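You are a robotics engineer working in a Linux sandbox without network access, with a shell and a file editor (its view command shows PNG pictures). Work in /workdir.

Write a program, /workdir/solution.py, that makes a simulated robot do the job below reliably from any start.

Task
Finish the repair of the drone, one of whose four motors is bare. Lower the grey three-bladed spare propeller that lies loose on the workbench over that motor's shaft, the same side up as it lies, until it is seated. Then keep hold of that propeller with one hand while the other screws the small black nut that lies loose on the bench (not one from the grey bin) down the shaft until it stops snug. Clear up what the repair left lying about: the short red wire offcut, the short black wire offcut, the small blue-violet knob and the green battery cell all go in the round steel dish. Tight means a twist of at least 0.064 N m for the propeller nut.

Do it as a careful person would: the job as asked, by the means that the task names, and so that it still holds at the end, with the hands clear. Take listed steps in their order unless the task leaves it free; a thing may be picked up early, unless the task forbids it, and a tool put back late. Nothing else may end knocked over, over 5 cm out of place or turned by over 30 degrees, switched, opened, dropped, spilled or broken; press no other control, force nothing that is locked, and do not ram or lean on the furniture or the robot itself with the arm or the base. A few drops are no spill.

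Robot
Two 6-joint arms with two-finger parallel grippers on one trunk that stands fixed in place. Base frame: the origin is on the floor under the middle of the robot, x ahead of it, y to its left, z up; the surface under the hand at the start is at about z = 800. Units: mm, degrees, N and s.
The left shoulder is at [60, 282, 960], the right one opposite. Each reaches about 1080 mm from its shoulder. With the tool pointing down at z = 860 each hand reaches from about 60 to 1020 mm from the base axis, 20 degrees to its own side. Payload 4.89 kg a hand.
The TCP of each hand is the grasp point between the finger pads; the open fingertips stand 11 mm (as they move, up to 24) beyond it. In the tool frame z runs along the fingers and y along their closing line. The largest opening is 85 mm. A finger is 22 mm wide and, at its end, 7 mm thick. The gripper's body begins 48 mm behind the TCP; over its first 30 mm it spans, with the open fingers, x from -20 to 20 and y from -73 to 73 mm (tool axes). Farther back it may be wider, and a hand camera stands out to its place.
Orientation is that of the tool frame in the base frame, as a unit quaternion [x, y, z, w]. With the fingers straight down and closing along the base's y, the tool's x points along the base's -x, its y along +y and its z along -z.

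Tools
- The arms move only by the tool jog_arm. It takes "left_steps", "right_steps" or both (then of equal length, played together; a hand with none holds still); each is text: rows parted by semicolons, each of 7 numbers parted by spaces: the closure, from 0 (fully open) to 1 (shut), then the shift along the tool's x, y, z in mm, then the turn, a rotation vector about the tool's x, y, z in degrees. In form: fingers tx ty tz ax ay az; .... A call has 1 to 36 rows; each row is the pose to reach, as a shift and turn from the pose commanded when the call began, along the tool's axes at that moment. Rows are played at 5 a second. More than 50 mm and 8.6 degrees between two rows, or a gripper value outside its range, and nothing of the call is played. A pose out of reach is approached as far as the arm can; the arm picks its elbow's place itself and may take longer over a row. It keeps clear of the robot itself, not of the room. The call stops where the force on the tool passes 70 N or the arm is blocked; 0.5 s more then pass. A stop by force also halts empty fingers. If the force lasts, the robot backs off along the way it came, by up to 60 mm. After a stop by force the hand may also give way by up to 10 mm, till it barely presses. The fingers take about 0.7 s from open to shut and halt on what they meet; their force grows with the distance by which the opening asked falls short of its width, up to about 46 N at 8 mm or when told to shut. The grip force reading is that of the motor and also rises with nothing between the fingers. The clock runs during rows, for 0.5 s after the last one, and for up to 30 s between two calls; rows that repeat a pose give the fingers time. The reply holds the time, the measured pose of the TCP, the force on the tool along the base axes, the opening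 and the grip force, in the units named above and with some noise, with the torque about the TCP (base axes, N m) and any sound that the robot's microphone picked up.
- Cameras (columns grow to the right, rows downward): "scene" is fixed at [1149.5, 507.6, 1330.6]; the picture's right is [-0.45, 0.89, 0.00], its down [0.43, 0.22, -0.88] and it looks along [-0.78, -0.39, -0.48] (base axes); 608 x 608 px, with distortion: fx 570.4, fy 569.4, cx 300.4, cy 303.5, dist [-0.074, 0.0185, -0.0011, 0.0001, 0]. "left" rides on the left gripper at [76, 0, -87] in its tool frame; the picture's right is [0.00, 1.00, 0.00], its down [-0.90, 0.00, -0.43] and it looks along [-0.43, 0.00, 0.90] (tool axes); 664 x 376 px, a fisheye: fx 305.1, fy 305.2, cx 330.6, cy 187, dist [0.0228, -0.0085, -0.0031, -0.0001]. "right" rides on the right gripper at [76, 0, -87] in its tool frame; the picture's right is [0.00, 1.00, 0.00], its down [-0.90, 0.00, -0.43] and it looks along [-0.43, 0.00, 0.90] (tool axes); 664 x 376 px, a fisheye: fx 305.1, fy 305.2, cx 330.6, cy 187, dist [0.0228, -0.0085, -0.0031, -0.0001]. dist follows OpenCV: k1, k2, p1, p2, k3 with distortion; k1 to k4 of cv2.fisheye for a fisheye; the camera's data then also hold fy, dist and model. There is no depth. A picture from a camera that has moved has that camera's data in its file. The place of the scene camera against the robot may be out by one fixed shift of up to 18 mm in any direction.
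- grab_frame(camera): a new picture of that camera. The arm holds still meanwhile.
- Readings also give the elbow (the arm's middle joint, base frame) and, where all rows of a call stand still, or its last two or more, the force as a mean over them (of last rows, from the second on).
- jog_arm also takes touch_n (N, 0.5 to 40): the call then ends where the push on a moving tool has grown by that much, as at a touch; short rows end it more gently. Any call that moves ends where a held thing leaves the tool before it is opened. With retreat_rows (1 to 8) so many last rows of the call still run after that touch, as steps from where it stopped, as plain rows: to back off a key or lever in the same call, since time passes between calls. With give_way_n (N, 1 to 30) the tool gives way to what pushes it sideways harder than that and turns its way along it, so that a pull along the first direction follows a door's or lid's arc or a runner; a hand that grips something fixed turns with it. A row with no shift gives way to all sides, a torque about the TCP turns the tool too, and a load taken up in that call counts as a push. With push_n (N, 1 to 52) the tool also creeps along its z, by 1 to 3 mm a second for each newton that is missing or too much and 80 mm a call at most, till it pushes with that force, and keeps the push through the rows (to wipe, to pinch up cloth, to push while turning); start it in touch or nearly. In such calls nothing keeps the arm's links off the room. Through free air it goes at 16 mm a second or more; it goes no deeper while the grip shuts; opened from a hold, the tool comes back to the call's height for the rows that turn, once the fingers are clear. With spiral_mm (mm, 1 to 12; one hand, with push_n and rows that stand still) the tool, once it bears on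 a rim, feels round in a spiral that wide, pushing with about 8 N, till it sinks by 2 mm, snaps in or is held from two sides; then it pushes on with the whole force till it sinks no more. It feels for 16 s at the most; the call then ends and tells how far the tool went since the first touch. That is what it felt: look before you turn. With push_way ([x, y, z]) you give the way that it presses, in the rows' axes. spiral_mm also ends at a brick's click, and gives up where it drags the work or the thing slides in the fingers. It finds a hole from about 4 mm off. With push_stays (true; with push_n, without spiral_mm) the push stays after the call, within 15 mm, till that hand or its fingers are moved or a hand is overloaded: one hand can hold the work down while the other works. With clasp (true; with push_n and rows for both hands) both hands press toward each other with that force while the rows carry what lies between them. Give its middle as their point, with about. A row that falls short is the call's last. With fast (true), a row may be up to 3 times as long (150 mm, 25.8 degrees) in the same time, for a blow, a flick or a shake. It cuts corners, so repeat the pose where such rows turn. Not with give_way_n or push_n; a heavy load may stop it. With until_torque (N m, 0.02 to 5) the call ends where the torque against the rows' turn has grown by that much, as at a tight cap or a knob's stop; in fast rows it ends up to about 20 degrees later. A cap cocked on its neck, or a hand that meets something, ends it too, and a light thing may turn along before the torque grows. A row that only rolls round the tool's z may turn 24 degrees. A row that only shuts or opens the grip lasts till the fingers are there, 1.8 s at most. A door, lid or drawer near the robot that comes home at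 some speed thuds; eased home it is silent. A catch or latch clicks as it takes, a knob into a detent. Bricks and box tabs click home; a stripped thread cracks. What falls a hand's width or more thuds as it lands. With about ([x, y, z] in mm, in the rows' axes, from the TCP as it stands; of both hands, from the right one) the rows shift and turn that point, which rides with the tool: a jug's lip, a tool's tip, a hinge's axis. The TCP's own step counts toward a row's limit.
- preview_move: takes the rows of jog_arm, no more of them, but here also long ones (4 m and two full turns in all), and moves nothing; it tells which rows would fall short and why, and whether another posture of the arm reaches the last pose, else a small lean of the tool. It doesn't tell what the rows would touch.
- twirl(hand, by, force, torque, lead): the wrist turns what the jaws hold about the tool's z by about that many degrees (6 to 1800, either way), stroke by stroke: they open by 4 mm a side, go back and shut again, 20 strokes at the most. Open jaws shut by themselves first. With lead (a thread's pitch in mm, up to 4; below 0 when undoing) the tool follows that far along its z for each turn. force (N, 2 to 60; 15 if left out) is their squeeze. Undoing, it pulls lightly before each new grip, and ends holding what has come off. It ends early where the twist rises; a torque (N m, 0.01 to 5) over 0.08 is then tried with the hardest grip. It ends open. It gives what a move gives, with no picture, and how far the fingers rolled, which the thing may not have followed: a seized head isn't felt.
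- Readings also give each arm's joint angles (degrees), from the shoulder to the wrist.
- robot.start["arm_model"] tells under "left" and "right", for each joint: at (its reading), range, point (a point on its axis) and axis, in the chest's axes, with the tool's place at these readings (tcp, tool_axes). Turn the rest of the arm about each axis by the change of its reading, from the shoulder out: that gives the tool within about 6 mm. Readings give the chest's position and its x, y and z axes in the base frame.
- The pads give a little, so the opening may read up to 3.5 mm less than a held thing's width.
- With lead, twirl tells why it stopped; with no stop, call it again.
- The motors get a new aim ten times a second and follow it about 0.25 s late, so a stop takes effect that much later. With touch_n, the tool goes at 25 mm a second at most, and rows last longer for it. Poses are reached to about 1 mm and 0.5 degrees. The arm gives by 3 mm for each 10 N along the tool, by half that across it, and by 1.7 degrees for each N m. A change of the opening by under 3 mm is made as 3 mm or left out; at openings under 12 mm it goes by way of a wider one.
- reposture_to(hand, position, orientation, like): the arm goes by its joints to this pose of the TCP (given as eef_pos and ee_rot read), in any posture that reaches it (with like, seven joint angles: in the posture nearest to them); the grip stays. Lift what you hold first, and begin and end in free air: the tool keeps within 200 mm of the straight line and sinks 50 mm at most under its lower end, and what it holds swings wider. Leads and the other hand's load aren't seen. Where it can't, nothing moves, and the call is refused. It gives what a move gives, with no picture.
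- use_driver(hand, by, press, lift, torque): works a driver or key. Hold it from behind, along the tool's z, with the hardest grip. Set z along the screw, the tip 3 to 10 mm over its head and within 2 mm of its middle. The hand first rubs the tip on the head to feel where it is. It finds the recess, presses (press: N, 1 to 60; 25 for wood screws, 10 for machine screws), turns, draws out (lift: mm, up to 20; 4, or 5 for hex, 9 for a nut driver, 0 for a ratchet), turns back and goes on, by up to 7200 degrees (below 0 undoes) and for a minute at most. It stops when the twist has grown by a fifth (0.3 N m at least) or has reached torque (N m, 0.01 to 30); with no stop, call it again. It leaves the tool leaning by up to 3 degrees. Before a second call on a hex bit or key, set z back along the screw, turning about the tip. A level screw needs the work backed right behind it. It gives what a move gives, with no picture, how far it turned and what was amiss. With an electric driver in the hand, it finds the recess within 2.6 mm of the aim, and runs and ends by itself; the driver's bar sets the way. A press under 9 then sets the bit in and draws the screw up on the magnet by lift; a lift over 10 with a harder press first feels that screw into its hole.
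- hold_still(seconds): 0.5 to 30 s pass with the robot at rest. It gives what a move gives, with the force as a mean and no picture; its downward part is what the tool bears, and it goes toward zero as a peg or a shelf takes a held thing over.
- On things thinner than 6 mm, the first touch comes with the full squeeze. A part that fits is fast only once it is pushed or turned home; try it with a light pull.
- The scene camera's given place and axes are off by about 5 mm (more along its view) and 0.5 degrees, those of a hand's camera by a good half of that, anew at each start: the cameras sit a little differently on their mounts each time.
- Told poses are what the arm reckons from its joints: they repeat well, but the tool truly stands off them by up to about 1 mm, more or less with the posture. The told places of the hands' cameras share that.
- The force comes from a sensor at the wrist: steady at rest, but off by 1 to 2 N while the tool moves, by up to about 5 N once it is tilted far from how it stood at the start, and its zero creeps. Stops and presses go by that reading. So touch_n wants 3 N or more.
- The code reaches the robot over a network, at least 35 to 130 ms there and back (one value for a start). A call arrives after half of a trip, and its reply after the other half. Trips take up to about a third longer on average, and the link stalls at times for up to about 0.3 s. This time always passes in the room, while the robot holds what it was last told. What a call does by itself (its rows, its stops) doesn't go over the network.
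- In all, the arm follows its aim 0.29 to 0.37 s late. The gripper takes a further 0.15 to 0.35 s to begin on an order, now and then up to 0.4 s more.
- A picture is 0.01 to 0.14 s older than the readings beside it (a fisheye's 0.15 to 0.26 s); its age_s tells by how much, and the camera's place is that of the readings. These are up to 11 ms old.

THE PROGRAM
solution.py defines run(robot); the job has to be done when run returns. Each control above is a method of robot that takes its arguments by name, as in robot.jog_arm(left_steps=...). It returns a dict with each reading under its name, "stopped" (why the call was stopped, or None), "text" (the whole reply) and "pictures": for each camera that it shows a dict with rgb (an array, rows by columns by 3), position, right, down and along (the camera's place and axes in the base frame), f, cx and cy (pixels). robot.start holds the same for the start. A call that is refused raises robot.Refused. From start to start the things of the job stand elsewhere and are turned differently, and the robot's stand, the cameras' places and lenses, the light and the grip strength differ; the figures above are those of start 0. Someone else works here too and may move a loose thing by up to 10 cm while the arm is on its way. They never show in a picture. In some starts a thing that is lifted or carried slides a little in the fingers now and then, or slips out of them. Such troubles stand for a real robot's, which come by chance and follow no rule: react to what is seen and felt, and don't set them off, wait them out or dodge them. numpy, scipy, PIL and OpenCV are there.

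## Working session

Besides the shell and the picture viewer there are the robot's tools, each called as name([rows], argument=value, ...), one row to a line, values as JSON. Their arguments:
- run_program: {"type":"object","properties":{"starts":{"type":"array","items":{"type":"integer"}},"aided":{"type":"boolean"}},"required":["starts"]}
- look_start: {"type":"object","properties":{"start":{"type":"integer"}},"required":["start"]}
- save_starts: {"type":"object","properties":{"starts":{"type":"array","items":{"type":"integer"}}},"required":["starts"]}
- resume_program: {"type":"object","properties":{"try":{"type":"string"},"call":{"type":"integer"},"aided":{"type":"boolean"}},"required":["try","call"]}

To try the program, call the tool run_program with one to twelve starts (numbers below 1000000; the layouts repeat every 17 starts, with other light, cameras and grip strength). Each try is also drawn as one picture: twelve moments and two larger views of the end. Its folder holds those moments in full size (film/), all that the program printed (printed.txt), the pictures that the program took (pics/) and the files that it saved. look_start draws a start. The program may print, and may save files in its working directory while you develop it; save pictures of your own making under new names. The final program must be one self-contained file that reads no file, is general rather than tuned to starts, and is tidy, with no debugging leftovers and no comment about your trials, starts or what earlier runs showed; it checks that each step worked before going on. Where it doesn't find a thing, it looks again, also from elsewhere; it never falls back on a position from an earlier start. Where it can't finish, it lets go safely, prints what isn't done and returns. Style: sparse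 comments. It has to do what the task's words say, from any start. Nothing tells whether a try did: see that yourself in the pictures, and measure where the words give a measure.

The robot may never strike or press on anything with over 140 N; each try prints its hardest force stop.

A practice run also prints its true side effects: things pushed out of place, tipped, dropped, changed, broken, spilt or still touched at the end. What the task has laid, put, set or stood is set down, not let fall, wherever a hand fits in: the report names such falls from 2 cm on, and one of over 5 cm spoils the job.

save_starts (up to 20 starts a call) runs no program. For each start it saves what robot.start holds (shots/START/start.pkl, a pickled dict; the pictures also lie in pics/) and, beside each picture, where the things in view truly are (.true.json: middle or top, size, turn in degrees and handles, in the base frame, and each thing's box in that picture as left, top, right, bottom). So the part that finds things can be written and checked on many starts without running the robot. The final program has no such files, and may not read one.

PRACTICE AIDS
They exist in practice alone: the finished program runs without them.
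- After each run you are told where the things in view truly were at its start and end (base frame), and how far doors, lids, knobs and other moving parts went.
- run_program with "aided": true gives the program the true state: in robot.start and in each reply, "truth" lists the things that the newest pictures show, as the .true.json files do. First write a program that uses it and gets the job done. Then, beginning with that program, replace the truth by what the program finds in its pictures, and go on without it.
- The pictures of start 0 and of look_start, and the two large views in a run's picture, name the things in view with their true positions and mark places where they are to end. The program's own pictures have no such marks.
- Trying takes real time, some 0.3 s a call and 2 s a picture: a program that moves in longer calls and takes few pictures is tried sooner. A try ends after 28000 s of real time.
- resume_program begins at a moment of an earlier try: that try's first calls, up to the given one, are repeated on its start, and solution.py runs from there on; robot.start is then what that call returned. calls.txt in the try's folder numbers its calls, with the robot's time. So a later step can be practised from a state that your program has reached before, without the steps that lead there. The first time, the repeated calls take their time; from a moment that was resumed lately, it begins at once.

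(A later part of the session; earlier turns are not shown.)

```bash
cd /workdir; cat src/a_head.py src/c_move.py
```

```text
"""Fits the spare propeller and its nut to the drone, then clears the leftovers into the dish."""
import itertools
from collections import namedtuple
from contextlib import suppress
from functools import cached_property

import cv2
import numpy as np
from scipy import ndimage, optimize
from scipy.spatial.transform import Rotation

BENCH = 800.0
UP = np.array([0.0, 0.0, 1.0])
MOTOR_TOP = BENCH + 67.5
SHAFT_TOP = BENCH + 84.5
HUB_HEIGHT = 8.0
DISH_RIM = BENCH + 30.0
DISH_RADIUS = 64.0
DISH_FLOOR = BENCH + 14.0
FLOOR_RADIUS = 53.7
TALLEST = BENCH + 90.0

# alone: the least share of bare bench round the thing.
Kind = namedtuple('Kind', 'colour height length thickness alone')
KINDS = {
    'nut': Kind('dark', 2.0, (7, 16), (5.5, 13), 0.6),
    'red wire': Kind('red', 2.3, (32, 50), (3, 8.5), 0.6),
    'black wire': Kind('dark', 2.3, (32, 50), (3, 8.5), 0.6),
    'knob': Kind('violet', 9.0, (15, 36), (14, 27), 0.35),
    'cell': Kind('green', 9.0, (54, 82), (13, 27), 0.25),
}
Sighting = namedtuple('Sighting', 'place angle score')


class Trouble(Exception):
    """A step cannot go on."""


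class Slipped(Trouble):
    """The hand has lost what it held."""


class OutOfReach(Trouble):
    """The arm cannot take a pose."""


def heading(degrees):
    a = np.radians(degrees)
    return np.stack([np.cos(a), np.sin(a), np.zeros_like(a)], -1)


def bearing(vector):
    return float(np.degrees(np.arctan2(vector[1], vector[0])))


def wrap(degrees, period=360.0):
    return (degrees + period / 2) % period - period / 2


def at_height(place, z):
    return np.array([place[0], place[1], z], float)


def apart(a, b):
    return float(np.hypot(a[0] - b[0], a[1] - b[1]))


def pointing_down(yaw=0.0, lean=0.0):
    """Tool axes, fingers down; lean tips the wrist away from the camera's side."""
    turn = Rotation.from_euler('z', yaw, degrees=True).as_matrix()
    tip = Rotation.from_euler('y', lean, degrees=True).as_matrix()
    return turn @ np.diag([-1.0, 1.0, -1.0]) @ tip



# ---------------------------------------------------------------- moving

SHOULDERS = {'left': np.array([60.0, 282.0, 960.0]), 'right': np.array([60.0, -282.0, 960.0])}
CRUISE = BENCH + 160
TWIST_LIMIT = 150


def finger_reach(opening):
    return float(np.interp(opening, [0, 13, 25, 40, 60, 85], [24.5, 24.7, 24.3, 23.1, 19.2, 11.0]))


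def hand_points(opening):
    """Points on the outside of the gripper and its camera, in the tool frame."""
    tip, pad, knuckle = finger_reach(opening), opening / 2, 63 + opening / 8
    points = [(x, y, z) for x, z in ((70, -92), (90, -81), (101, -104), (-55, -80)) for y in (-15, 15)]
    points += [(-50, y, z) for y in (-30, 30) for z in (-130, -180, -230)]
    for z in (tip, 12, 0, -10, -18, -35, -52, -68, -85):
        wide = np.interp(-z, [10, 18, 68], [pad + 8, pad + 32, knuckle])
        thick = np.interp(-z, [10, 18, 35], [11, 14, 19])
        across = np.linspace(pad, wide, 2 if z > -18 else 4)
        points += [(x, side * y, z) for x in (-thick, 0, thick) for side in (-1, 1) for y in across]
    return np.array(points, float)


def drawn_back(place, axes, lift):
    """The place that lies back along the fingers and so much higher."""
    return place + axes[:, 2] * lift / axes[2, 2]


def cruising(place, axes):
    return drawn_back(place, axes, max(CRUISE - place[2], 0))


class Hand:
    def __init__(self, robot, side, readings):
        self.robot, self.side, self.readings = robot, side, readings
        self.mount = np.zeros(6)
        self.calibrated = False
        self.overviews = []
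        self.width = 85.0
        self.held_width = None
        self.taken_at = None
        self.snapped = False

    @property
    def place(self):
        return np.array(self.readings[self.side + '_eef_pos'], float)

    @property
    def axes(self):
        return Rotation.from_quat(self.readings[self.side + '_ee_rot']).as_matrix()

    @property
    def opening(self):
        return float(self.readings[self.side + '_opening'])

    @property
    def force(self):
        return np.array(self.readings[self.side + '_force'], float)

    def facing(self, place):
        return bearing(place - SHOULDERS[self.side])

    def twist(self, place, axes):
        """How far the wrist is rolled from the middle of its range."""
        return wrap(bearing(axes[:, 1]) - 90 - self.facing(place))

    def look(self):
        return View(self.robot.grab_frame(camera=self.side)['pictures'][self.side], self.mount)

    def use(self, tool, **arguments):
        reply = tool(**arguments)
        self.readings.update(reply)
        self.snapped |= any(line.startswith('heard') and 'snap' in line for line in reply['text'].splitlines())
        return reply['stopped']

    def steps(self, poses):
        """Poses in the base frame as this hand's rows."""
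        place, axes = self.place, self.axes
        rows, last = [], np.zeros(3)
        for p, a in poses:
            turn = Rotation.from_matrix(axes.T @ a).as_rotvec(degrees=True)
            if np.linalg.norm(turn - last) > 180:
                turn *= 1 - 360 / np.linalg.norm(turn)
            rows.append(' '.join(f'{value:.3f}' for value in (1 - self.width / 85, *(axes.T @ (p - place)), *turn)))
            last = turn
        return {self.side + '_steps': ';'.join(rows)}

    def play(self, poses, **options):
        """Runs through poses; tells why the call was stopped, if it was."""
        stopped = self.use(self.robot.jog_arm, **self.steps(poses), **options)
        if self.held_width is not None and self.opening < max(0.4 * self.held_width, self.width + 1):
            self.held_width = None
            raise Slipped('it slipped out of the fingers')
        return stopped

    def route(self, start, goal, pace=45, turn=8):
        """Poses on the straight way between two poses, rolling the way that the wrist can."""
        yaws = [self.facing(place) + self.twist(place, axes) for place, axes in (start, goal)]
        leans = [Rotation.from_euler('z', -yaw, degrees=True) * Rotation.from_matrix(axes)
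                 for yaw, (_, axes) in zip(yaws, (start, goal))]
        way, swing = goal[0] - start[0], yaws[1] - yaws[0]
        tip = (leans[1] * leans[0].inv()).as_rotvec(degrees=True)
        count = int(np.ceil(max(np.linalg.norm(way) / pace, np.linalg.norm([swing, *tip]) / turn, 1)))
        return [(start[0] + share * way,
                 (Rotation.from_euler('z', yaws[0] + share * swing, degrees=True)
                  * Rotation.from_rotvec(share * tip, degrees=True) * leans[0]).as_matrix())
                for share in np.arange(1, count + 1) / count]

    def reach(self, place, axes=None, pace=45, **options):
        """Goes straight to a pose, until a stop; tells why it stopped, if it did."""
        goal = place, self.axes if axes is None else axes
        turn, most, rest = (18, 9, 2) if options.get('fast') else (8, 20, 1)
        while True:
            poses = self.route((self.place, self.axes), goal, pace, turn)
            if len(poses) <= most:
                return self.play(poses + poses[-1:] * rest, **options)
            stopped = self.play(poses[:most], **options)
            if stopped:
                return stopped
            if np.linalg.norm(self.place - poses[most - 1][0]) > 15:
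                raise OutOfReach('the arm cannot follow')

    def go(self, place, axes=None, pace=45, **options):
        for _ in range(2):
            stopped = self.reach(place, axes, pace, **options)
            if np.linalg.norm(self.place - place) < (3 if stopped else 12):
                return
            if stopped:
                raise Trouble(f'the {self.side} hand did not get there ({stopped})')
        raise OutOfReach('the hand cannot get there')

    def nudge(self, shift, rows=3, **options):
        return self.play([(self.place + shift, self.axes)] * rows, **options)

    def press(self, force, rows, **options):
        return self.nudge(0, rows, push_n=force, push_way=(self.axes.T @ -UP).tolist(), **options)

    def settle(self, place, point=(0, 0, 0)):
        """Brings a point of the tool as near to a place as the arm's finest step allows."""
        for _ in range(5):
            error = place - self.place - self.axes @ point
            if np.abs(error).max() < 0.6:
                return
            if self.nudge(error * (np.abs(error) >= 0.6), rows=2, touch_n=8):
                raise Trouble('something is in the way')

    def rise(self):
        if self.place[2] < CRUISE - 5:
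            self.go(cruising(self.place, self.axes), pace=25)

    def travel(self, place, axes):
        """Goes over everything on the bench, and comes down along the fingers."""
        self.rise()
        if self.held_width is None:
            self.go(cruising(place, axes), axes, pace=65, fast=True)
        else:
            self.go(cruising(place, axes), axes, pace=35)
        if place[2] < CRUISE - 1:
            self.go(place, axes, pace=15)

    def can_travel(self, place, axes):
        start = cruising(self.place, self.axes), self.axes
        poses = [start, *self.route(start, (cruising(place, axes), axes), 80, 25), (place, axes)]
        return 'fall short' not in self.robot.preview_move(**self.steps(poses))['text']

    def park(self):
        self.travel(np.array([400.0, np.copysign(450, SHOULDERS[self.side][1]), BENCH + 260]), pointing_down())

    def open(self, width):
        self.width, self.held_width = width, None
        self.nudge(0, rows=2)

    def grasp(self, least, most, pressing=False, width=0.0):
        self.width = width
        if pressing:
            self.press(8, rows=3)
        else:
            self.nudge(0)
        if not least < self.opening < most:
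            self.open(self.opening + 14)
            raise Trouble('the fingers did not close on it')
        self.held_width, self.taken_at = self.opening, (self.place, self.axes)

    def set_down(self, place, axes):
        """Lowers what is held until it is at the place or touches, and lets go."""
        self.reach(place + 6 * UP, axes, pace=5, touch_n=7)
        if self.place[2] < place[2] + 9:
            self.reach(place, axes, pace=1.5, touch_n=5)
        if self.place[2] > place[2] + 14:
            raise Trouble('something is in the way')
        self.open(self.opening + 8)

    def back_off(self):
        """Puts back what is carried, lets go of anything else and gets clear."""
        if self.held_width is not None:
            place, axes = self.taken_at
            self.travel(place - 40 * axes[:, 2], axes)
            self.set_down(place + 0.5 * UP, axes)
        elif self.opening > self.width + 2:
            self.open(min(self.opening + 14, 85))
        self.rise()

    def calibrate(self, marks):
        """Fits the camera's mount so that all marks, (view, place), stand on one upright line."""
        pixels = [view.pixel(place) for view, place in marks]

        def misfit(x):
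            errors = [View(view.picture, x[:6]).pixel(at_height(x[6:], place[2])) - uv
                      for (view, place), uv in zip(marks, pixels)]
            return np.concatenate([np.ravel(errors) / 0.4, x[:3] / 2.0, x[3:6] / 0.25])

        start = np.r_[self.mount, np.mean([place[:2] for _, place in marks], 0)]
        fit = optimize.least_squares(misfit, start, loss='soft_l1', f_scale=2.0)
        self.mount, self.calibrated = fit.x[:6], True
        return fit.x[6:]
```

```bash
cd /workdir; cat src/b_see.py
```

```text
# ---------------------------------------------------------------- seeing

class View:
    """A picture from a hand camera. mount corrects the camera's told place and axes."""

    def __init__(self, picture, mount):
        self.picture = picture
        told = Rotation.from_matrix(np.array([picture[k] for k in ('right', 'down', 'along')]).T).as_matrix()
        self.origin = np.array(picture['position']) + told @ mount[:3]
        self.axes = told @ Rotation.from_rotvec(mount[3:], degrees=True).as_matrix()
        height = self.origin[2] - BENCH
        self.half = 1.1 * height
        self.step = self.half / 300
        self.centre = self.origin + 0.3 * height * self.axes[:, 2]

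    def pixel(self, points):
        p = self.picture
        q = (points - self.origin) @ self.axes
        r = np.hypot(q[..., 0], q[..., 1]) + 1e-9
        t = np.arctan2(r, q[..., 2])
        t = t * np.polyval([*p['dist'][::-1], 1.0], t * t)
        return q[..., :2] * (t / r)[..., None] * [p['f'], p['fy']] + [p['cx'], p['cy']]

    def slide(self, points, z):
        """Where the lines of sight through the points cross the height z."""
        rays = points - self.origin
        return self.origin + rays * ((z - self.origin[2]) / rays[..., 2:])

    def plan(self, centre, half, step, z):
        """The picture as a plan at the height z (rows along x), and where it holds anything."""
        ticks = np.arange(-half, half + 1e-6, step)
        x, y = np.meshgrid(centre[0] + ticks, centre[1] + ticks, indexing='ij')
        uv = self.pixel(np.stack([x, y, np.full_like(x, z)], -1)).astype(np.float32)
        rgb = np.asarray(self.picture['rgb'])
        seen = ((uv > 2) & (uv < np.array(rgb.shape[1::-1]) - 3)).all(-1)
        image = cv2.remap(rgb, uv[..., 0], uv[..., 1], cv2.INTER_CUBIC, borderMode=cv2.BORDER_REPLICATE)
        return image.astype(np.float32), seen

    @cached_property
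    def tint(self):
        """The plan of the bench with colours as shares of the bare bench's; 0 out of view."""
        image, seen = self.plan(self.centre, self.half, self.step, BENCH)
        image = cv2.GaussianBlur(image, (0, 0), 0.7)
        light = image.mean(2)
        usual = np.median(image[seen & (light >= np.percentile(light[seen], 55))], axis=0)
        share = image / usual
        smooth = cv2.morphologyEx(share.mean(2), cv2.MORPH_GRADIENT, np.ones((7, 7))) < 0.13
        bare = (seen & smooth & (share.min(2) > 0.6) & (np.ptp(share, axis=2) < 0.12)).astype(np.float32)
        spread = 15 / self.step
        weight = cv2.GaussianBlur(bare, (0, 0), spread)[..., None] + 0.002
        local = (cv2.GaussianBlur(share * bare[..., None], (0, 0), spread) + 0.002) / weight
        return share / local * seen[..., None]

    @cached_property
    def colours(self):
        r, g, b = np.moveaxis(self.tint, 2, 0)
        return {
            'red': r - np.maximum(g, b) > 0.14,
            'green': (g - r > 0.14) & (g - b > 0.04),
            'violet': (b - np.maximum(r, g) > 0.16) & (np.abs(g - r) < 0.35 * (b - r)),
            'dark': (self.tint.max(2) < 0.62) & (np.ptp(self.tint, axis=2) < 0.16),
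        }

    @cached_property
    def open_bench(self):
        """Distance to the edge of the bare bench; below 0 where the bench is hidden."""
        light = cv2.GaussianBlur(self.tint.mean(2), (0, 0), 1.0)
        relief = cv2.morphologyEx(light, cv2.MORPH_GRADIENT, np.ones((3, 3)))
        taken = (relief > 0.055) | (np.abs(light - 1) > 0.2) | (np.ptp(self.tint, axis=2) > 0.12)
        taken = cv2.morphologyEx(patches(taken, 40 / self.step ** 2), cv2.MORPH_CLOSE, disc(7 / self.step))
        taken = 1 - patches(taken == 0, 3000 / self.step ** 2)
        return (cv2.distanceTransform(1 - taken, cv2.DIST_L2, 3)
                - cv2.distanceTransform(taken, cv2.DIST_L2, 3)) * self.step

    def room(self, points):
        """Free room round points that have bare bench behind them."""
        cells = (self.slide(points, BENCH)[..., :2] - self.centre[:2] + self.half) / self.step
        room = ndimage.map_coordinates(self.open_bench, np.moveaxis(cells, -1, 0), order=1, cval=-50)
        nearness = (self.origin[2] - points[..., 2]) / (self.origin[2] - BENCH)
        return np.where(nearness > 0.1, room * nearness, -50)

    def place_of(self, cell, z):
        return self.slide(at_height(self.centre[:2] - self.half + np.asarray(cell) * self.step, BENCH), z)

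    def steep(self, place):
        return apart(place, self.origin) < self.origin[2] - place[2]

    def things(self, name):
        """Blobs of this kind's colour and size that lie by themselves on the bench."""
        kind = KINDS[name]
        mask = cv2.morphologyEx(self.colours[kind.colour].astype(np.uint8), cv2.MORPH_CLOSE,
                                disc(1.5 / self.step))
        count, labels, stats, _ = cv2.connectedComponentsWithStats(mask)
        plain = (np.abs(self.tint.mean(2) - 1) < 0.25) & (np.ptp(self.tint, axis=2) < 0.12)
        found = []
        for k in range(1, count):
            if not 30 < stats[k, cv2.CC_STAT_AREA] * self.step ** 2 < 2200:
                continue
            blob = ndimage.binary_fill_holes(labels == k)
            cells = np.argwhere(blob)
            axis = np.linalg.eigh(np.cov(cells.T))[1][:, 1]
            length = (np.ptp(cells @ axis) + 1) * self.step
            thickness = len(cells) * self.step ** 2 / length
            place = self.place_of(cells.mean(0), BENCH + kind.height)
            if (kind.length[0] < length < kind.length[1] and kind.thickness[0] < thickness < kind.thickness[1]
                    and self.steep(place)):
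                away = cv2.distanceTransform((~blob).astype(np.uint8), cv2.DIST_L2, 3) * self.step
                alone = plain[(away > 3) & (away < 10)].mean()
                if alone > kind.alone:
                    found.append(Sighting(place, bearing(axis), alone))
        return found


def disc(radius):
    n = 2 * max(1, int(round(radius))) + 1
    return cv2.getStructuringElement(cv2.MORPH_ELLIPSE, (n, n))


def patches(mask, least):
    """The parts of a mask that have at least so many cells."""
    _, labels, stats, _ = cv2.connectedComponentsWithStats(mask.astype(np.uint8))
    return (mask & (stats[labels, cv2.CC_STAT_AREA] >= least)).astype(np.uint8)


def square(half, step):
    ticks = np.arange(-int(half / step), int(half / step) + 1) * step
    return np.meshgrid(ticks, ticks, indexing='ij')


def correlate(image, kernel):
    return cv2.filter2D(image.astype(np.float32), -1, kernel.astype(np.float32))


def summit(scores, centre, half, step, z):
    """The best place within half of the middle of a square map of scores, and its score."""
    rim = int(round((len(scores) - 1) / 2 - half / step))
    inner = scores[rim:-rim, rim:-rim]
    i, j = np.array(np.unravel_index(np.argmax(inner), inner.shape)) + rim
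    top = scores[i, j]
    sides = np.array([[scores[i - 1, j], scores[i + 1, j]], [scores[i, j - 1], scores[i, j + 1]]])
    nudge = 0.5 * (sides[:, 0] - sides[:, 1]) / np.minimum(sides.sum(1) - 2 * top, -1e-9)
    cell = np.array([i, j]) + np.clip(nudge, -1, 1) - (len(scores) - 1) / 2
    return at_height(centre[:2] + cell * step, z), float(top)


def slopes(view, centre, half, step, z, faint, grey_only=False):
    """Brightness gradients as complex numbers, levelled to about 1 where well above faint."""
    image, seen = view.plan(centre, half, step, z)
    if grey_only:
        share = cv2.GaussianBlur(image, (0, 0), 1.0) / np.percentile(view.picture['rgb'], 70, axis=(0, 1))
        coloured = np.ptp(share, axis=2) > 0.3 * share.max(2) + 0.06
        seen &= cv2.dilate(coloured.astype(np.uint8), disc(5 / step)) == 0
    gx, gy = np.gradient(cv2.GaussianBlur(image.mean(2), (0, 0), 1.0) / step)
    return (gx + 1j * gy) / (np.hypot(gx, gy) + faint) * seen


def doubled(field):
    return field * field / (np.abs(field) + 1e-9)


def agreement(field, kernel):
    return correlate(field.real, kernel.real) + correlate(field.imag, kernel.imag)


def find_circles(view, centre, half, rings, step=0.2, faint=20, grey_only=False):
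    """Edges on one upright axis, each (radius, z, 1 if brighter outside, -1 if darker, 0 if either)."""
    reach = max(ring[0] for ring in rings) + 6 * step
    x, y = square(reach, step)
    outward = np.exp(1j * np.arctan2(y, x))
    scores = 0
    for radius, z, sign in rings:
        field = slopes(view, centre, half + reach, step, z, faint, grey_only)
        band = np.exp(-0.5 * ((np.hypot(x, y) - radius) / (1.5 * step)) ** 2)
        kernel = outward * band / band.sum()
        scores += sign * agreement(field, kernel) if sign else agreement(doubled(field), doubled(kernel))
    place, score = summit(scores / len(rings), centre, half, step, rings[0][1])
    return Sighting(place, 0.0, score)


def find_rotor(views, centre, half, z, step=2.0):
    """The outline of three blades at the height z."""
    field = sum(doubled(slopes(view, centre, half + 90, step, z, 3)) for view in views) / len(views)
    x, y = square(86, step)
    best = Sighting(centre, 0.0, -1.0)
    for angle in np.arange(0, 120, 1.25 * step):
        scores = []
        for blade in np.radians(angle + np.array([0, 120, 240])):
            along, across = x * np.cos(blade) + y * np.sin(blade), y * np.cos(blade) - x * np.sin(blade)
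            edge = np.abs(across) - np.interp(along, [20, 35, 55, 80], [7.5, 8.7, 8, 6])
            outline = np.exp(-0.5 * (edge / 1.3) ** 2) * ((along > 20) & (along < 80))
            scores.append(agreement(field, -np.exp(2j * blade) * outline / outline.sum()))
        place, score = summit((np.mean(scores, 0) + np.min(scores, 0)) / 2, centre, half, step, z)
        if score > best.score:
            best = Sighting(place, float(angle), score)
    return best


def find_spokes(view, centre, half, step=0.3):
    """The six bright spokes on top of a bare motor."""
    image, seen = view.plan(centre, half + 20, step, MOTOR_TOP)
    light = image.mean(2) / np.percentile(np.asarray(view.picture['rgb']), 75)
    light = np.minimum(light, 1.0) * seen
    x, y = square(19, step)
    best = Sighting(centre, 0.0, -1.0)
    for angle in np.arange(0, 60, 10 * step):
        scores = 0
        for spoke in np.radians(angle + np.arange(0, 360, 60)):
            along, across = x * np.cos(spoke) + y * np.sin(spoke), y * np.cos(spoke) - x * np.sin(spoke)
            ridge = (1 - (across / 0.9) ** 2) * np.exp(-0.5 * (across / 0.9) ** 2) * ((along > 7.5) & (along < 15))
            ridge -= np.abs(ridge) * ridge.sum() / np.abs(ridge).sum()
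            scores += np.sqrt(np.maximum(correlate(light, ridge / np.abs(ridge).sum()), 0)) / 6
        place, score = summit(scores, centre, half, step, MOTOR_TOP)
        if score > best.score:
            best = Sighting(place, float(angle), score)
    return best


def find_dish(view, centre, half):
    rings = [(DISH_RADIUS, DISH_RIM, 0), (FLOOR_RADIUS, DISH_FLOOR, 0)]
    return find_circles(view, centre, half, rings, step=1.0, faint=2, grey_only=True)


def find_hub(view, centre, half, faint=20):
    return find_circles(view, centre, half, [(6.85, centre[2], 0), (2.5, centre[2], 0)], faint=faint)


def find_shaft_top(view, centre, half):
    return find_circles(view, centre, half, [(2.4, SHAFT_TOP, -1)], faint=60)


def spot(view, name, near, within, leniency=1.0):
    """The named thing, if the view shows it that near to a place."""
    if name in KINDS:
        found = [thing for thing in view.things(name) if apart(thing.place, near) < within]
        return min(found, key=lambda thing: apart(thing.place, near), default=None)
    if name == 'motor':
        best, least = find_spokes(view, near, within, 0.3 if within < 30 else 0.6), 0.25
    elif name == 'propeller':
        best, least = find_rotor([view], near, within, BENCH + 5, 1.0 if within < 30 else 2.0), 0.38
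    else:
        best, least = find_dish(view, near, within), 0.38
    return best if best.score > leniency * least else None


def nut_in_fingers(view, place, axes, depth):
    """Where along the tool's x the held nut darkens the gap between the pads, and how clearly."""
    x = np.arange(-20, 20, 0.1)
    points = place + np.stack(np.meshgrid(x, [-1.0, 0.0, 1.0], [depth], indexing='ij'), -1)[:, :, 0] @ axes.T
    uv = view.pixel(points).astype(np.float32)
    rgb = np.asarray(view.picture['rgb'])
    light = cv2.remap(rgb, uv[..., 0], uv[..., 1], cv2.INTER_CUBIC).mean((1, 2)) / np.percentile(rgb, 75)
    rise = ndimage.gaussian_filter1d(light, 6, order=1) * 20
    middles, halves = np.meshgrid(np.arange(-9, 9, 0.1), np.arange(5.5, 7.3, 0.1))
    near, far = np.interp(middles + halves, x, rise), -np.interp(middles - halves, x, rise)
    best = np.argmax(near + far)
    return float(middles.flat[best]), float(min(near.flat[best], far.flat[best]))
```

```bash
cd /workdir; sed -n 1,380p src/d_job.py
```

```text
# ---------------------------------------------------------------- the job

OVERVIEWS = {'left': [(400, 340, 290), (730, 60, 220)],
             'right': [(710, -170, 250), (560, -130, 260), (370, -170, 260)]}
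LOOKOUTS = {'left': list(itertools.product((250, 420, 590, 760), (-130, 120, 370))),
            'right': list(itertools.product((250, 420, 590, 760), (-380, -130, 120)))}
NUT_HEIGHT = 7.0
THREAD_PITCH = 0.8
THREAD_TURNS = 6
TIGHT = 0.12
ANY_LEAN = (0, 45)
SMALL_LOAD = [(x, 0, 24) for x in (-35, -20, 20, 35)]

# The opening to come with, the fingertips' height, the openings that mean a hold, and the ways to try.
Grip = namedtuple('Grip', 'width tips least most leans shifts')
WIRE_GRIP = Grip(22, 0.0, 2.5, 9, (0, -15, 15, -30, 30), (-13, 13))
GRIPS = {
    'nut': Grip(20, 1.5, 6, 11, (0,), (0,)),
    'red wire': WIRE_GRIP,
    'black wire': WIRE_GRIP,
    'knob': Grip(36, 3.0, 11, 24, (0, -20, 20), (0,)),
    'cell': Grip(33, 3.0, 14, 21, (0, -20, 20), (0,)),
}
# Where each leftover goes: x and y from the dish's middle, and the way it is to lie.
SLOTS = {'red wire': (-7, 22, 90), 'black wire': (-7, -22, 90), 'knob': (-29, 0, 0), 'cell': (22, 0, 90)}


def along_blades(rotor, radii, sides=(0,)):
    """Points at these distances along each blade and beside it."""
    return np.array([rotor.place + radius * heading(rotor.angle + turn) + side * heading(rotor.angle + turn + 90)
                     for turn in (0, 120, 240) for radius in radii for side in sides])


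def distance_to_line(points, start, end):
    way = end - start
    share = np.clip((points - start) @ way / (way @ way + 1e-9), 0, 1)
    return np.linalg.norm(points - start - share[..., None] * way, axis=-1)


def corner_at(point, yaw, lean, opening):
    """The pose that has the lowest part of the fingertips at a point."""
    axes = pointing_down(yaw, lean)
    return point + 11 * np.sign(lean) * axes[:, 0] - finger_reach(opening) * axes[:, 2], axes


def hub_grip(hub, blade):
    """The tool leans so that its fingers' corners fit between the blades' roots."""
    return corner_at(at_height(hub, BENCH + 1.5) + heading(blade - 14), blade + 166, 30, 13)


def blade_grip(shaft, blade):
    """From the blade's tip, a finger on either edge of it, rolled to its pitch."""
    out = heading(blade)
    normal = np.sin(np.radians(20)) * heading(blade + 90) + np.cos(np.radians(20)) * UP
    sin, cos = np.sin(np.radians(50)), np.cos(np.radians(50))
    x, z = cos * out - sin * normal, -sin * out - cos * normal
    return at_height(shaft, MOTOR_TOP + 6.7) + 56 * out + 11 * x - 12 * z, np.array([x, np.cross(z, x), z]).T


class Job:
    def __init__(self, robot):
        self.robot = robot
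        readings = dict(robot.start)
        self.left, self.right = Hand(robot, 'left', readings), Hand(robot, 'right', readings)
        self.last_seen = {}
        self.lifted = set()
        self.rotors = {}
        self.motor_views = []
        self.nut_turns = 0.0
        self.shaft = self.rotor = self.dish = self.propeller_home = None

    # ------------------------------------------------------------ finding

    @property
    def overviews(self):
        return self.left.overviews + self.right.overviews

    def survey(self):
        self.right.park()
        for hand in (self.left, self.right):
            hand.overviews = []
            for x, y, height in OVERVIEWS[hand.side]:
                hand.travel(np.array([x, y, BENCH + height], float), pointing_down())
                hand.overviews.append(hand.look())
            hand.park()
        rotors = [find_rotor([view], view.centre + [50, 0, 0], 170, MOTOR_TOP + 6) for view in self.overviews[1:3]]
        self.rotors['neighbour'] = max(rotors, key=lambda rotor: rotor.score)

    def candidates(self, views, name):
        """What may be the named thing in these views, the likeliest first."""
        if name in KINDS:
            found = [thing for view in views for thing in view.things(name)]
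        else:
            found = [spot(view, name, view.centre, 0.65 * view.half, 0.75) for view in views]
        found = [thing for thing in found if thing and self.workable(name, thing.place)]
        found.sort(key=lambda thing: apart(thing.place, self.shaft) if name == 'nut' else -thing.score)
        return [thing.place for thing in found]

    def workable(self, name, place):
        if name in SLOTS and apart(place, self.dish) < DISH_RADIUS:
            return False
        return 200 < place[0] < 900 and abs(place[1]) < (560 if name == 'propeller' else 480)

    def guesses(self, hand, name):
        """Places to look at: where it last was, what the overviews show, then a search of the bench."""
        if name in self.last_seen:
            yield self.last_seen[name]
        yield from self.candidates(self.overviews if name in KINDS else hand.overviews, name)[:5]
        middle = self.last_seen.get(name, hand.place)
        for x, y in [middle[:2], *sorted(LOOKOUTS[hand.side], key=lambda lookout: apart(lookout, middle))]:
            with suppress(OutOfReach):
                view = self.view_of(hand, np.array([x, y, BENCH]), height=BENCH + 230)
                yield from self.candidates([view], name)[:2]

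    def view_of(self, hand, place, twist=0, back=0, height=CRUISE):
        """Looks at a place with the wrist rolled by twist, or by less where the arm cannot."""
        hand.width = 85.0
        for share in (1, 0.7, 0.4, 0):
            yaw = hand.facing(place) + share * twist
            pose = at_height(place - back * heading(yaw), height), pointing_down(yaw)
            if hand.can_travel(*pose):
                hand.travel(*pose)
                return hand.look()
        raise OutOfReach('the hand cannot get there')

    def locate(self, hand, name):
        """Finds a thing and looks at it from all round; gives it with the views."""
        tried = []
        for guess in self.guesses(hand, name):
            visits = sum(apart(guess, place) < 25 for place in tried)
            if visits >= 2:
                continue
            tried.append(guess)
            with suppress(OutOfReach):
                views = [self.view_of(hand, guess, 60 * visits)]
                first = spot(views[0], name, guess, 120)
                if first and self.workable(name, first.place):
                    marks = self.look_round(hand, name, first.place, views)
                    if len(marks) >= 2:
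                        return self.agreed(hand, name, marks), [View(view.picture, hand.mount) for view in views]
        raise Trouble('it is nowhere to be seen')

    def look_round(self, hand, name, place, views):
        within, wanted = (10, 2) if hand.calibrated else (28, 3)
        marks = [(views[0], spot(views[0], name, place, 8))]
        for twist in (120, -120, -60, 60):
            if len(views) >= 3 and sum(thing is not None for _, thing in marks) >= wanted:
                break
            views.append(self.view_of(hand, place, twist, 45))
            marks.append((views[-1], spot(views[-1], name, place, within)))
        return [(view, thing) for view, thing in marks if thing]

    def agreed(self, hand, name, marks):
        places = np.array([thing.place for _, thing in marks])
        if name == 'propeller':
            places = np.array([find_hub(view, at_height(thing.place, BENCH + HUB_HEIGHT), 5).place
                               for view, thing in marks])
        place = places.mean(0)
        if name in ('motor', 'red wire', 'black wire') and not hand.calibrated and len(marks) >= 3:
            place[:2] = hand.calibrate([(view, thing.place) for view, thing in marks])
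        period = 120 if name == 'propeller' else 180
        turns = sum(np.exp(2j * np.pi * thing.angle / period) for _, thing in marks)
        self.last_seen[name] = place
        return Sighting(place, np.angle(turns) * period / (2 * np.pi), len(marks))

    # ------------------------------------------------------------ keeping clear

    def crowding(self, points, views):
        """A cost for points that come near anything; the last axis but one is summed over."""
        room = np.max([points[..., 2] - TALLEST, *(view.room(points) for view in views)], 0)
        from_above = np.max([room, *(view.room(points) for view in self.overviews)], 0)
        room = np.where(points[..., 2] > BENCH + 30, from_above, room)
        known = np.full(room.shape, 50.0)
        if self.dish is not None:
            section = np.stack([np.linalg.norm(points[..., :2] - self.dish[:2], axis=-1), points[..., 2]], -1)
            room[section[..., 0] < DISH_RADIUS + 15] = 50
            known = distance_to_line(section, np.array([FLOOR_RADIUS, DISH_FLOOR]), np.array([DISH_RADIUS, DISH_RIM]))
        for rotor in self.rotors.values():
            for tip in along_blades(rotor, [84]):
                known = np.minimum(known, distance_to_line(points, rotor.place, tip) - 10)
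        known = np.minimum(known, self.off_motor(points))
        return (np.clip(6 - room, 0, 12) ** 2 + 5 * np.clip(7 - known, 0, None) ** 2).sum(-1)

    def off_motor(self, points):
        """Distance to the repaired motor and the leg under it."""
        if self.shaft is None:
            return np.full(points.shape[:-1], 50.0)
        return distance_to_line(points, at_height(self.shaft, BENCH), at_height(self.shaft, MOTOR_TOP - 2)) - 22

    def roomiest(self, hand, options, width, views):
        """The best of (place, axes, cost) for coming down along the fingers."""
        shape = hand_points(width)
        shape = np.concatenate([shape, shape[shape[:, 2] < -17] - [0, 0, 25]])
        options = [(place, axes, cost) for place, axes, cost in options
                   if abs(hand.twist(place, axes)) <= TWIST_LIMIT and self.off_motor(place + shape @ axes.T).min() > 0]
        if options:
            costs = self.crowding(np.array([place + shape @ axes.T for place, axes, _ in options]), views)
            for k in np.argsort(costs + [option[2] for option in options]):
                if hand.can_travel(*options[k][:2]):
                    return options[k][:2]
        raise OutOfReach('the hand cannot get there')

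    def carry(self, hand, place, axes, views, load):
        """Takes a load, given as points of the tool, to over a pose: low and over bare bench where it can."""
        shape = np.concatenate([hand_points(hand.opening), load])
        for lift, detour in [*itertools.product((0, 25), (0, -60, 60, -120, 120)), (65, 0)]:
            start = drawn_back(hand.place, hand.axes, lift), hand.axes
            goal = drawn_back(place, axes, max(start[0][2] - place[2], 35)), axes
            direct = hand.route(start, goal, 10)
            halfway, half_turned = direct[len(direct) // 2]
            halfway = halfway + detour * heading(bearing(goal[0] - start[0]) + 90), half_turned
            poses = hand.route(start, halfway, 10) + hand.route(halfway, goal, 10)
            if self.crowding(np.array([p + shape @ a.T for p, a in poses]), views).max() < 20:
                break
        for pose in [start] * (lift > 0) + [halfway] * (detour != 0) + [goal]:
            hand.go(*pose, pace=25)

    def open_spot(self, near, radius):
        """A place by a point, on its far side from the right arm, with so much bare bench round it."""
        spots = [at_height(near + [x, y, 0], BENCH) for x in range(-160, 21, 20) for y in range(0, 181, 20)]
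        spots = np.array(sorted(spots, key=lambda place: apart(place, near)))
        room = np.max([view.room(spots) for view in self.overviews + self.motor_views], 0)
        return spots[np.argmax(np.minimum(room, radius))]

    # ------------------------------------------------------------ picking up

    def grips(self, hand, name, thing, leans=None):
        """Ways to take a small thing. A bent wire is taken by one of its straight halves."""
        grip = GRIPS[name]
        if name in ('nut', 'knob'):
            yaws = [(hand.facing(thing.place) + twist, abs(twist) / 10) for twist in range(-135, 136, 15)]
        else:
            yaws = [(thing.angle + turn + skew, 6 * abs(skew)) for turn in (0, 180) for skew in (0, -15, 15)]
        for (yaw, cost), lean, shift in itertools.product(yaws, leans or grip.leans, grip.shifts):
            aim = at_height(thing.place, BENCH + grip.tips) + shift * heading(thing.angle)
            beyond = np.sign(lean) * np.interp(abs(lean), [30, 45], [4, 0])
            place, axes = corner_at(aim + beyond * heading(yaw), yaw, lean, grip.least)
            yield place, axes, cost + 3 * abs(lean) + abs(hand.twist(place, axes)) / 20

    def come_down(self, hand, place, axes):
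        hand.go(place - 8 * axes[:, 2], axes, pace=5, touch_n=8)
        hand.go(place + 3.5 * UP, axes, pace=3, touch_n=8)
        hand.settle(place + 3.5 * UP)

    def take(self, hand, name, leans=None):
        """Picks a small thing off the bench; gives its sighting and the views of it."""
        thing, views = self.locate(hand, name)
        grip = GRIPS[name]
        place, axes = self.roomiest(hand, self.grips(hand, name, thing, leans), grip.width, views)
        hand.width = grip.width
        hand.travel(place - 50 * axes[:, 2], axes)
        view = hand.look()
        now = spot(view, name, thing.place, 120)
        if apart(now.place, thing.place) > 8 if now else view.room(thing.place[None])[0] > 15:
            self.last_seen[name] = (now or thing).place
            raise Trouble('it has been moved')
        self.come_down(hand, place, axes)
        if grip.tips:
            hand.go(at_height(hand.place, place[2]), pace=1.5, touch_n=6)
        elif hand.reach(place - 4 * UP, pace=1, touch_n=4) and hand.place[2] > place[2] + 1.4:
            hand.reach(place - 3 * UP, pace=1, touch_n=4)
        hand.grasp(grip.least, grip.most, pressing=not grip.tips)
        self.lifted.add(name)
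        hand.go(drawn_back(place, axes, 45), axes, pace=8)
        return thing, views

    # ------------------------------------------------------------ the propeller

    def find_shaft(self):
        motor, views = self.locate(self.left, 'motor')
        views += [self.view_of(self.left, motor.place, twist, 0, BENCH + 125) for twist in (-90, 0, 90)]
        marks = []
        for view in views:
            spokes = spot(view, 'motor', motor.place, 6)
            if spokes:
                top = find_shaft_top(view, spokes.place, 3)
                marks += [(view, spokes.place)] + [(view, top.place)] * (top.score > 0.25)
        if len(marks) < 5:
            raise Trouble('the bare motor is not clear to see')
        self.shaft = at_height(self.left.calibrate(marks), SHAFT_TOP)
        self.motor_views = [View(view.picture, self.left.mount) for view in views]

    def hub_pose(self, propeller, views):
        options = [hub_grip(propeller.place, propeller.angle + turn) for turn in (0, 120, 240)]
        options = [(place, axes, abs(wrap(bearing(axes[:, 1]) - 210)) / 10) for place, axes in options]
        return self.roomiest(self.left, options, 26, views)

    def held_blades(self, propeller):
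        place, axes = self.left.taken_at
        return (along_blades(propeller, (28, 56, 84)) - 6 * UP - place) @ axes

    def lies_handy(self, propeller, views):
        """Whether the propeller lies on bare bench, with its hub in reach."""
        beside = along_blades(propeller, range(40, 91, 5), (-19, 19)) - HUB_HEIGHT * UP
        with suppress(OutOfReach):
            self.hub_pose(propeller, views)
            return apart(propeller.place, self.shaft) > 120 and np.max([v.room(beside) for v in views], 0).min() > 0
        return False

    def bring_back(self, propeller, views):
        """Takes a fallen propeller by one blade to where it lay at first."""
        hand, options = self.left, []
        for point in along_blades(propeller, (40, 52, 64)):
            for turn, lean in itertools.product((0, 180), (0, -20, 20)):
                pose = corner_at(at_height(point, BENCH + 1.5), bearing(point - propeller.place) + turn, lean, 15)
                options.append((*pose, 3 * abs(lean) - apart(point, self.shaft)))
        place, axes = self.roomiest(hand, options, 34, views + self.motor_views)
        hand.width = 34
        hand.travel(place - 50 * axes[:, 2], axes)
        self.come_down(hand, place, axes)
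        hand.reach(at_height(hand.place, place[2]), pace=1.5, touch_n=6)
        hand.grasp(12.5, 20, width=11)
        away = max(130 - apart(propeller.place, self.shaft), 0) * heading(bearing(propeller.place - self.shaft))
        for shift in (15 * UP, 15 * UP + away, 35 * UP + away):
            hand.go(place + shift, axes, pace=5, touch_n=6)
        turn = Rotation.from_euler('z', hand.facing(self.propeller_home) - hand.facing(place), degrees=True).as_matrix()
        place, axes = self.propeller_home + turn @ (place - propeller.place), turn @ axes
        self.carry(hand, place, axes, views + self.motor_views, self.held_blades(propeller))
        hand.set_down(place, axes)
        self.last_seen['propeller'] = self.propeller_home

    def take_propeller(self):
        """Gives its sighting, the views of it and where the top of its hub is in the tool frame."""
        hand = self.left
        propeller, views = self.locate(hand, 'propeller')
        if 'propeller' not in self.lifted:
            self.propeller_home = propeller.place
        elif not self.lies_handy(propeller, views) and apart(propeller.place, self.propeller_home) > 20:
            self.bring_back(propeller, views)
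            propeller, views = self.locate(hand, 'propeller')
        place, axes = self.hub_pose(propeller, views)
        hand.width = 26
        hand.travel(place - 50 * axes[:, 2], axes)
        hub = find_hub(hand.look(), propeller.place, 6)
        if hub.score < 0.25 or apart(hub.place, propeller.place) > 2.5:
            raise Trouble('it has been moved')
        self.come_down(hand, place, axes)
        hand.go(at_height(hand.place, place[2]), pace=1.5, touch_n=6)
        hand.grasp(11, 15)
        self.lifted.add('propeller')
        hub = hand.axes.T @ (propeller.place - hand.place) * [1, 0, 1]
        hand.go(hand.place + 35 * UP, axes, pace=6)
        return propeller, views, hub

    def beside_shaft(self, axes):
        return self.shaft - 45 * heading(bearing(axes[:, 0]) + 65) + (HUB_HEIGHT + 10) * UP

    def aim_hub(self, hub, axes):
        """Holds the hub beside the shaft and measures both in one picture."""
        hand = self.left
        hand.go(self.beside_shaft(axes) - axes @ hub, axes, pace=15)
        view = hand.look()
        seen = find_hub(view, hand.place + hand.axes @ hub, 7, faint=10)
        motor = spot(view, 'motor', self.shaft, 10)
        if seen.score < 0.2:
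            raise Trouble('the hub has shifted in the fingers')
        if not motor:
            self.shaft = None
            raise Trouble('the motor is not where it was')
        self.shaft = at_height(motor.place, SHAFT_TOP)
        return hand.axes.T @ (seen.place - hand.place) + [0.4, 0, 0]

    def lower_onto_shaft(self, foot, axes, depth, least):
        """Lowers a held bore, whose foot is a point of the tool, over the shaft; gives how far it sank, or 0."""
        hand = self.left

        def sunk():
            return SHAFT_TOP - (hand.place + hand.axes @ foot)[2]

        hand.go(self.shaft + 7 * UP - axes @ foot, axes, pace=10)
        hand.settle(self.shaft + 3 * UP, foot)
        rest = hand.force[2]
        hand.reach(hand.place - (depth - sunk()) * UP, pace=1, touch_n=6)
        for feel in ({}, {'spiral_mm': 3}):
            if sunk() < least:
                hand.press(8, rows=6, **feel)
        bore = at_height(hand.place + hand.axes @ foot, SHAFT_TOP)
        if sunk() < least or apart(bore, self.shaft) > 3.5:
```

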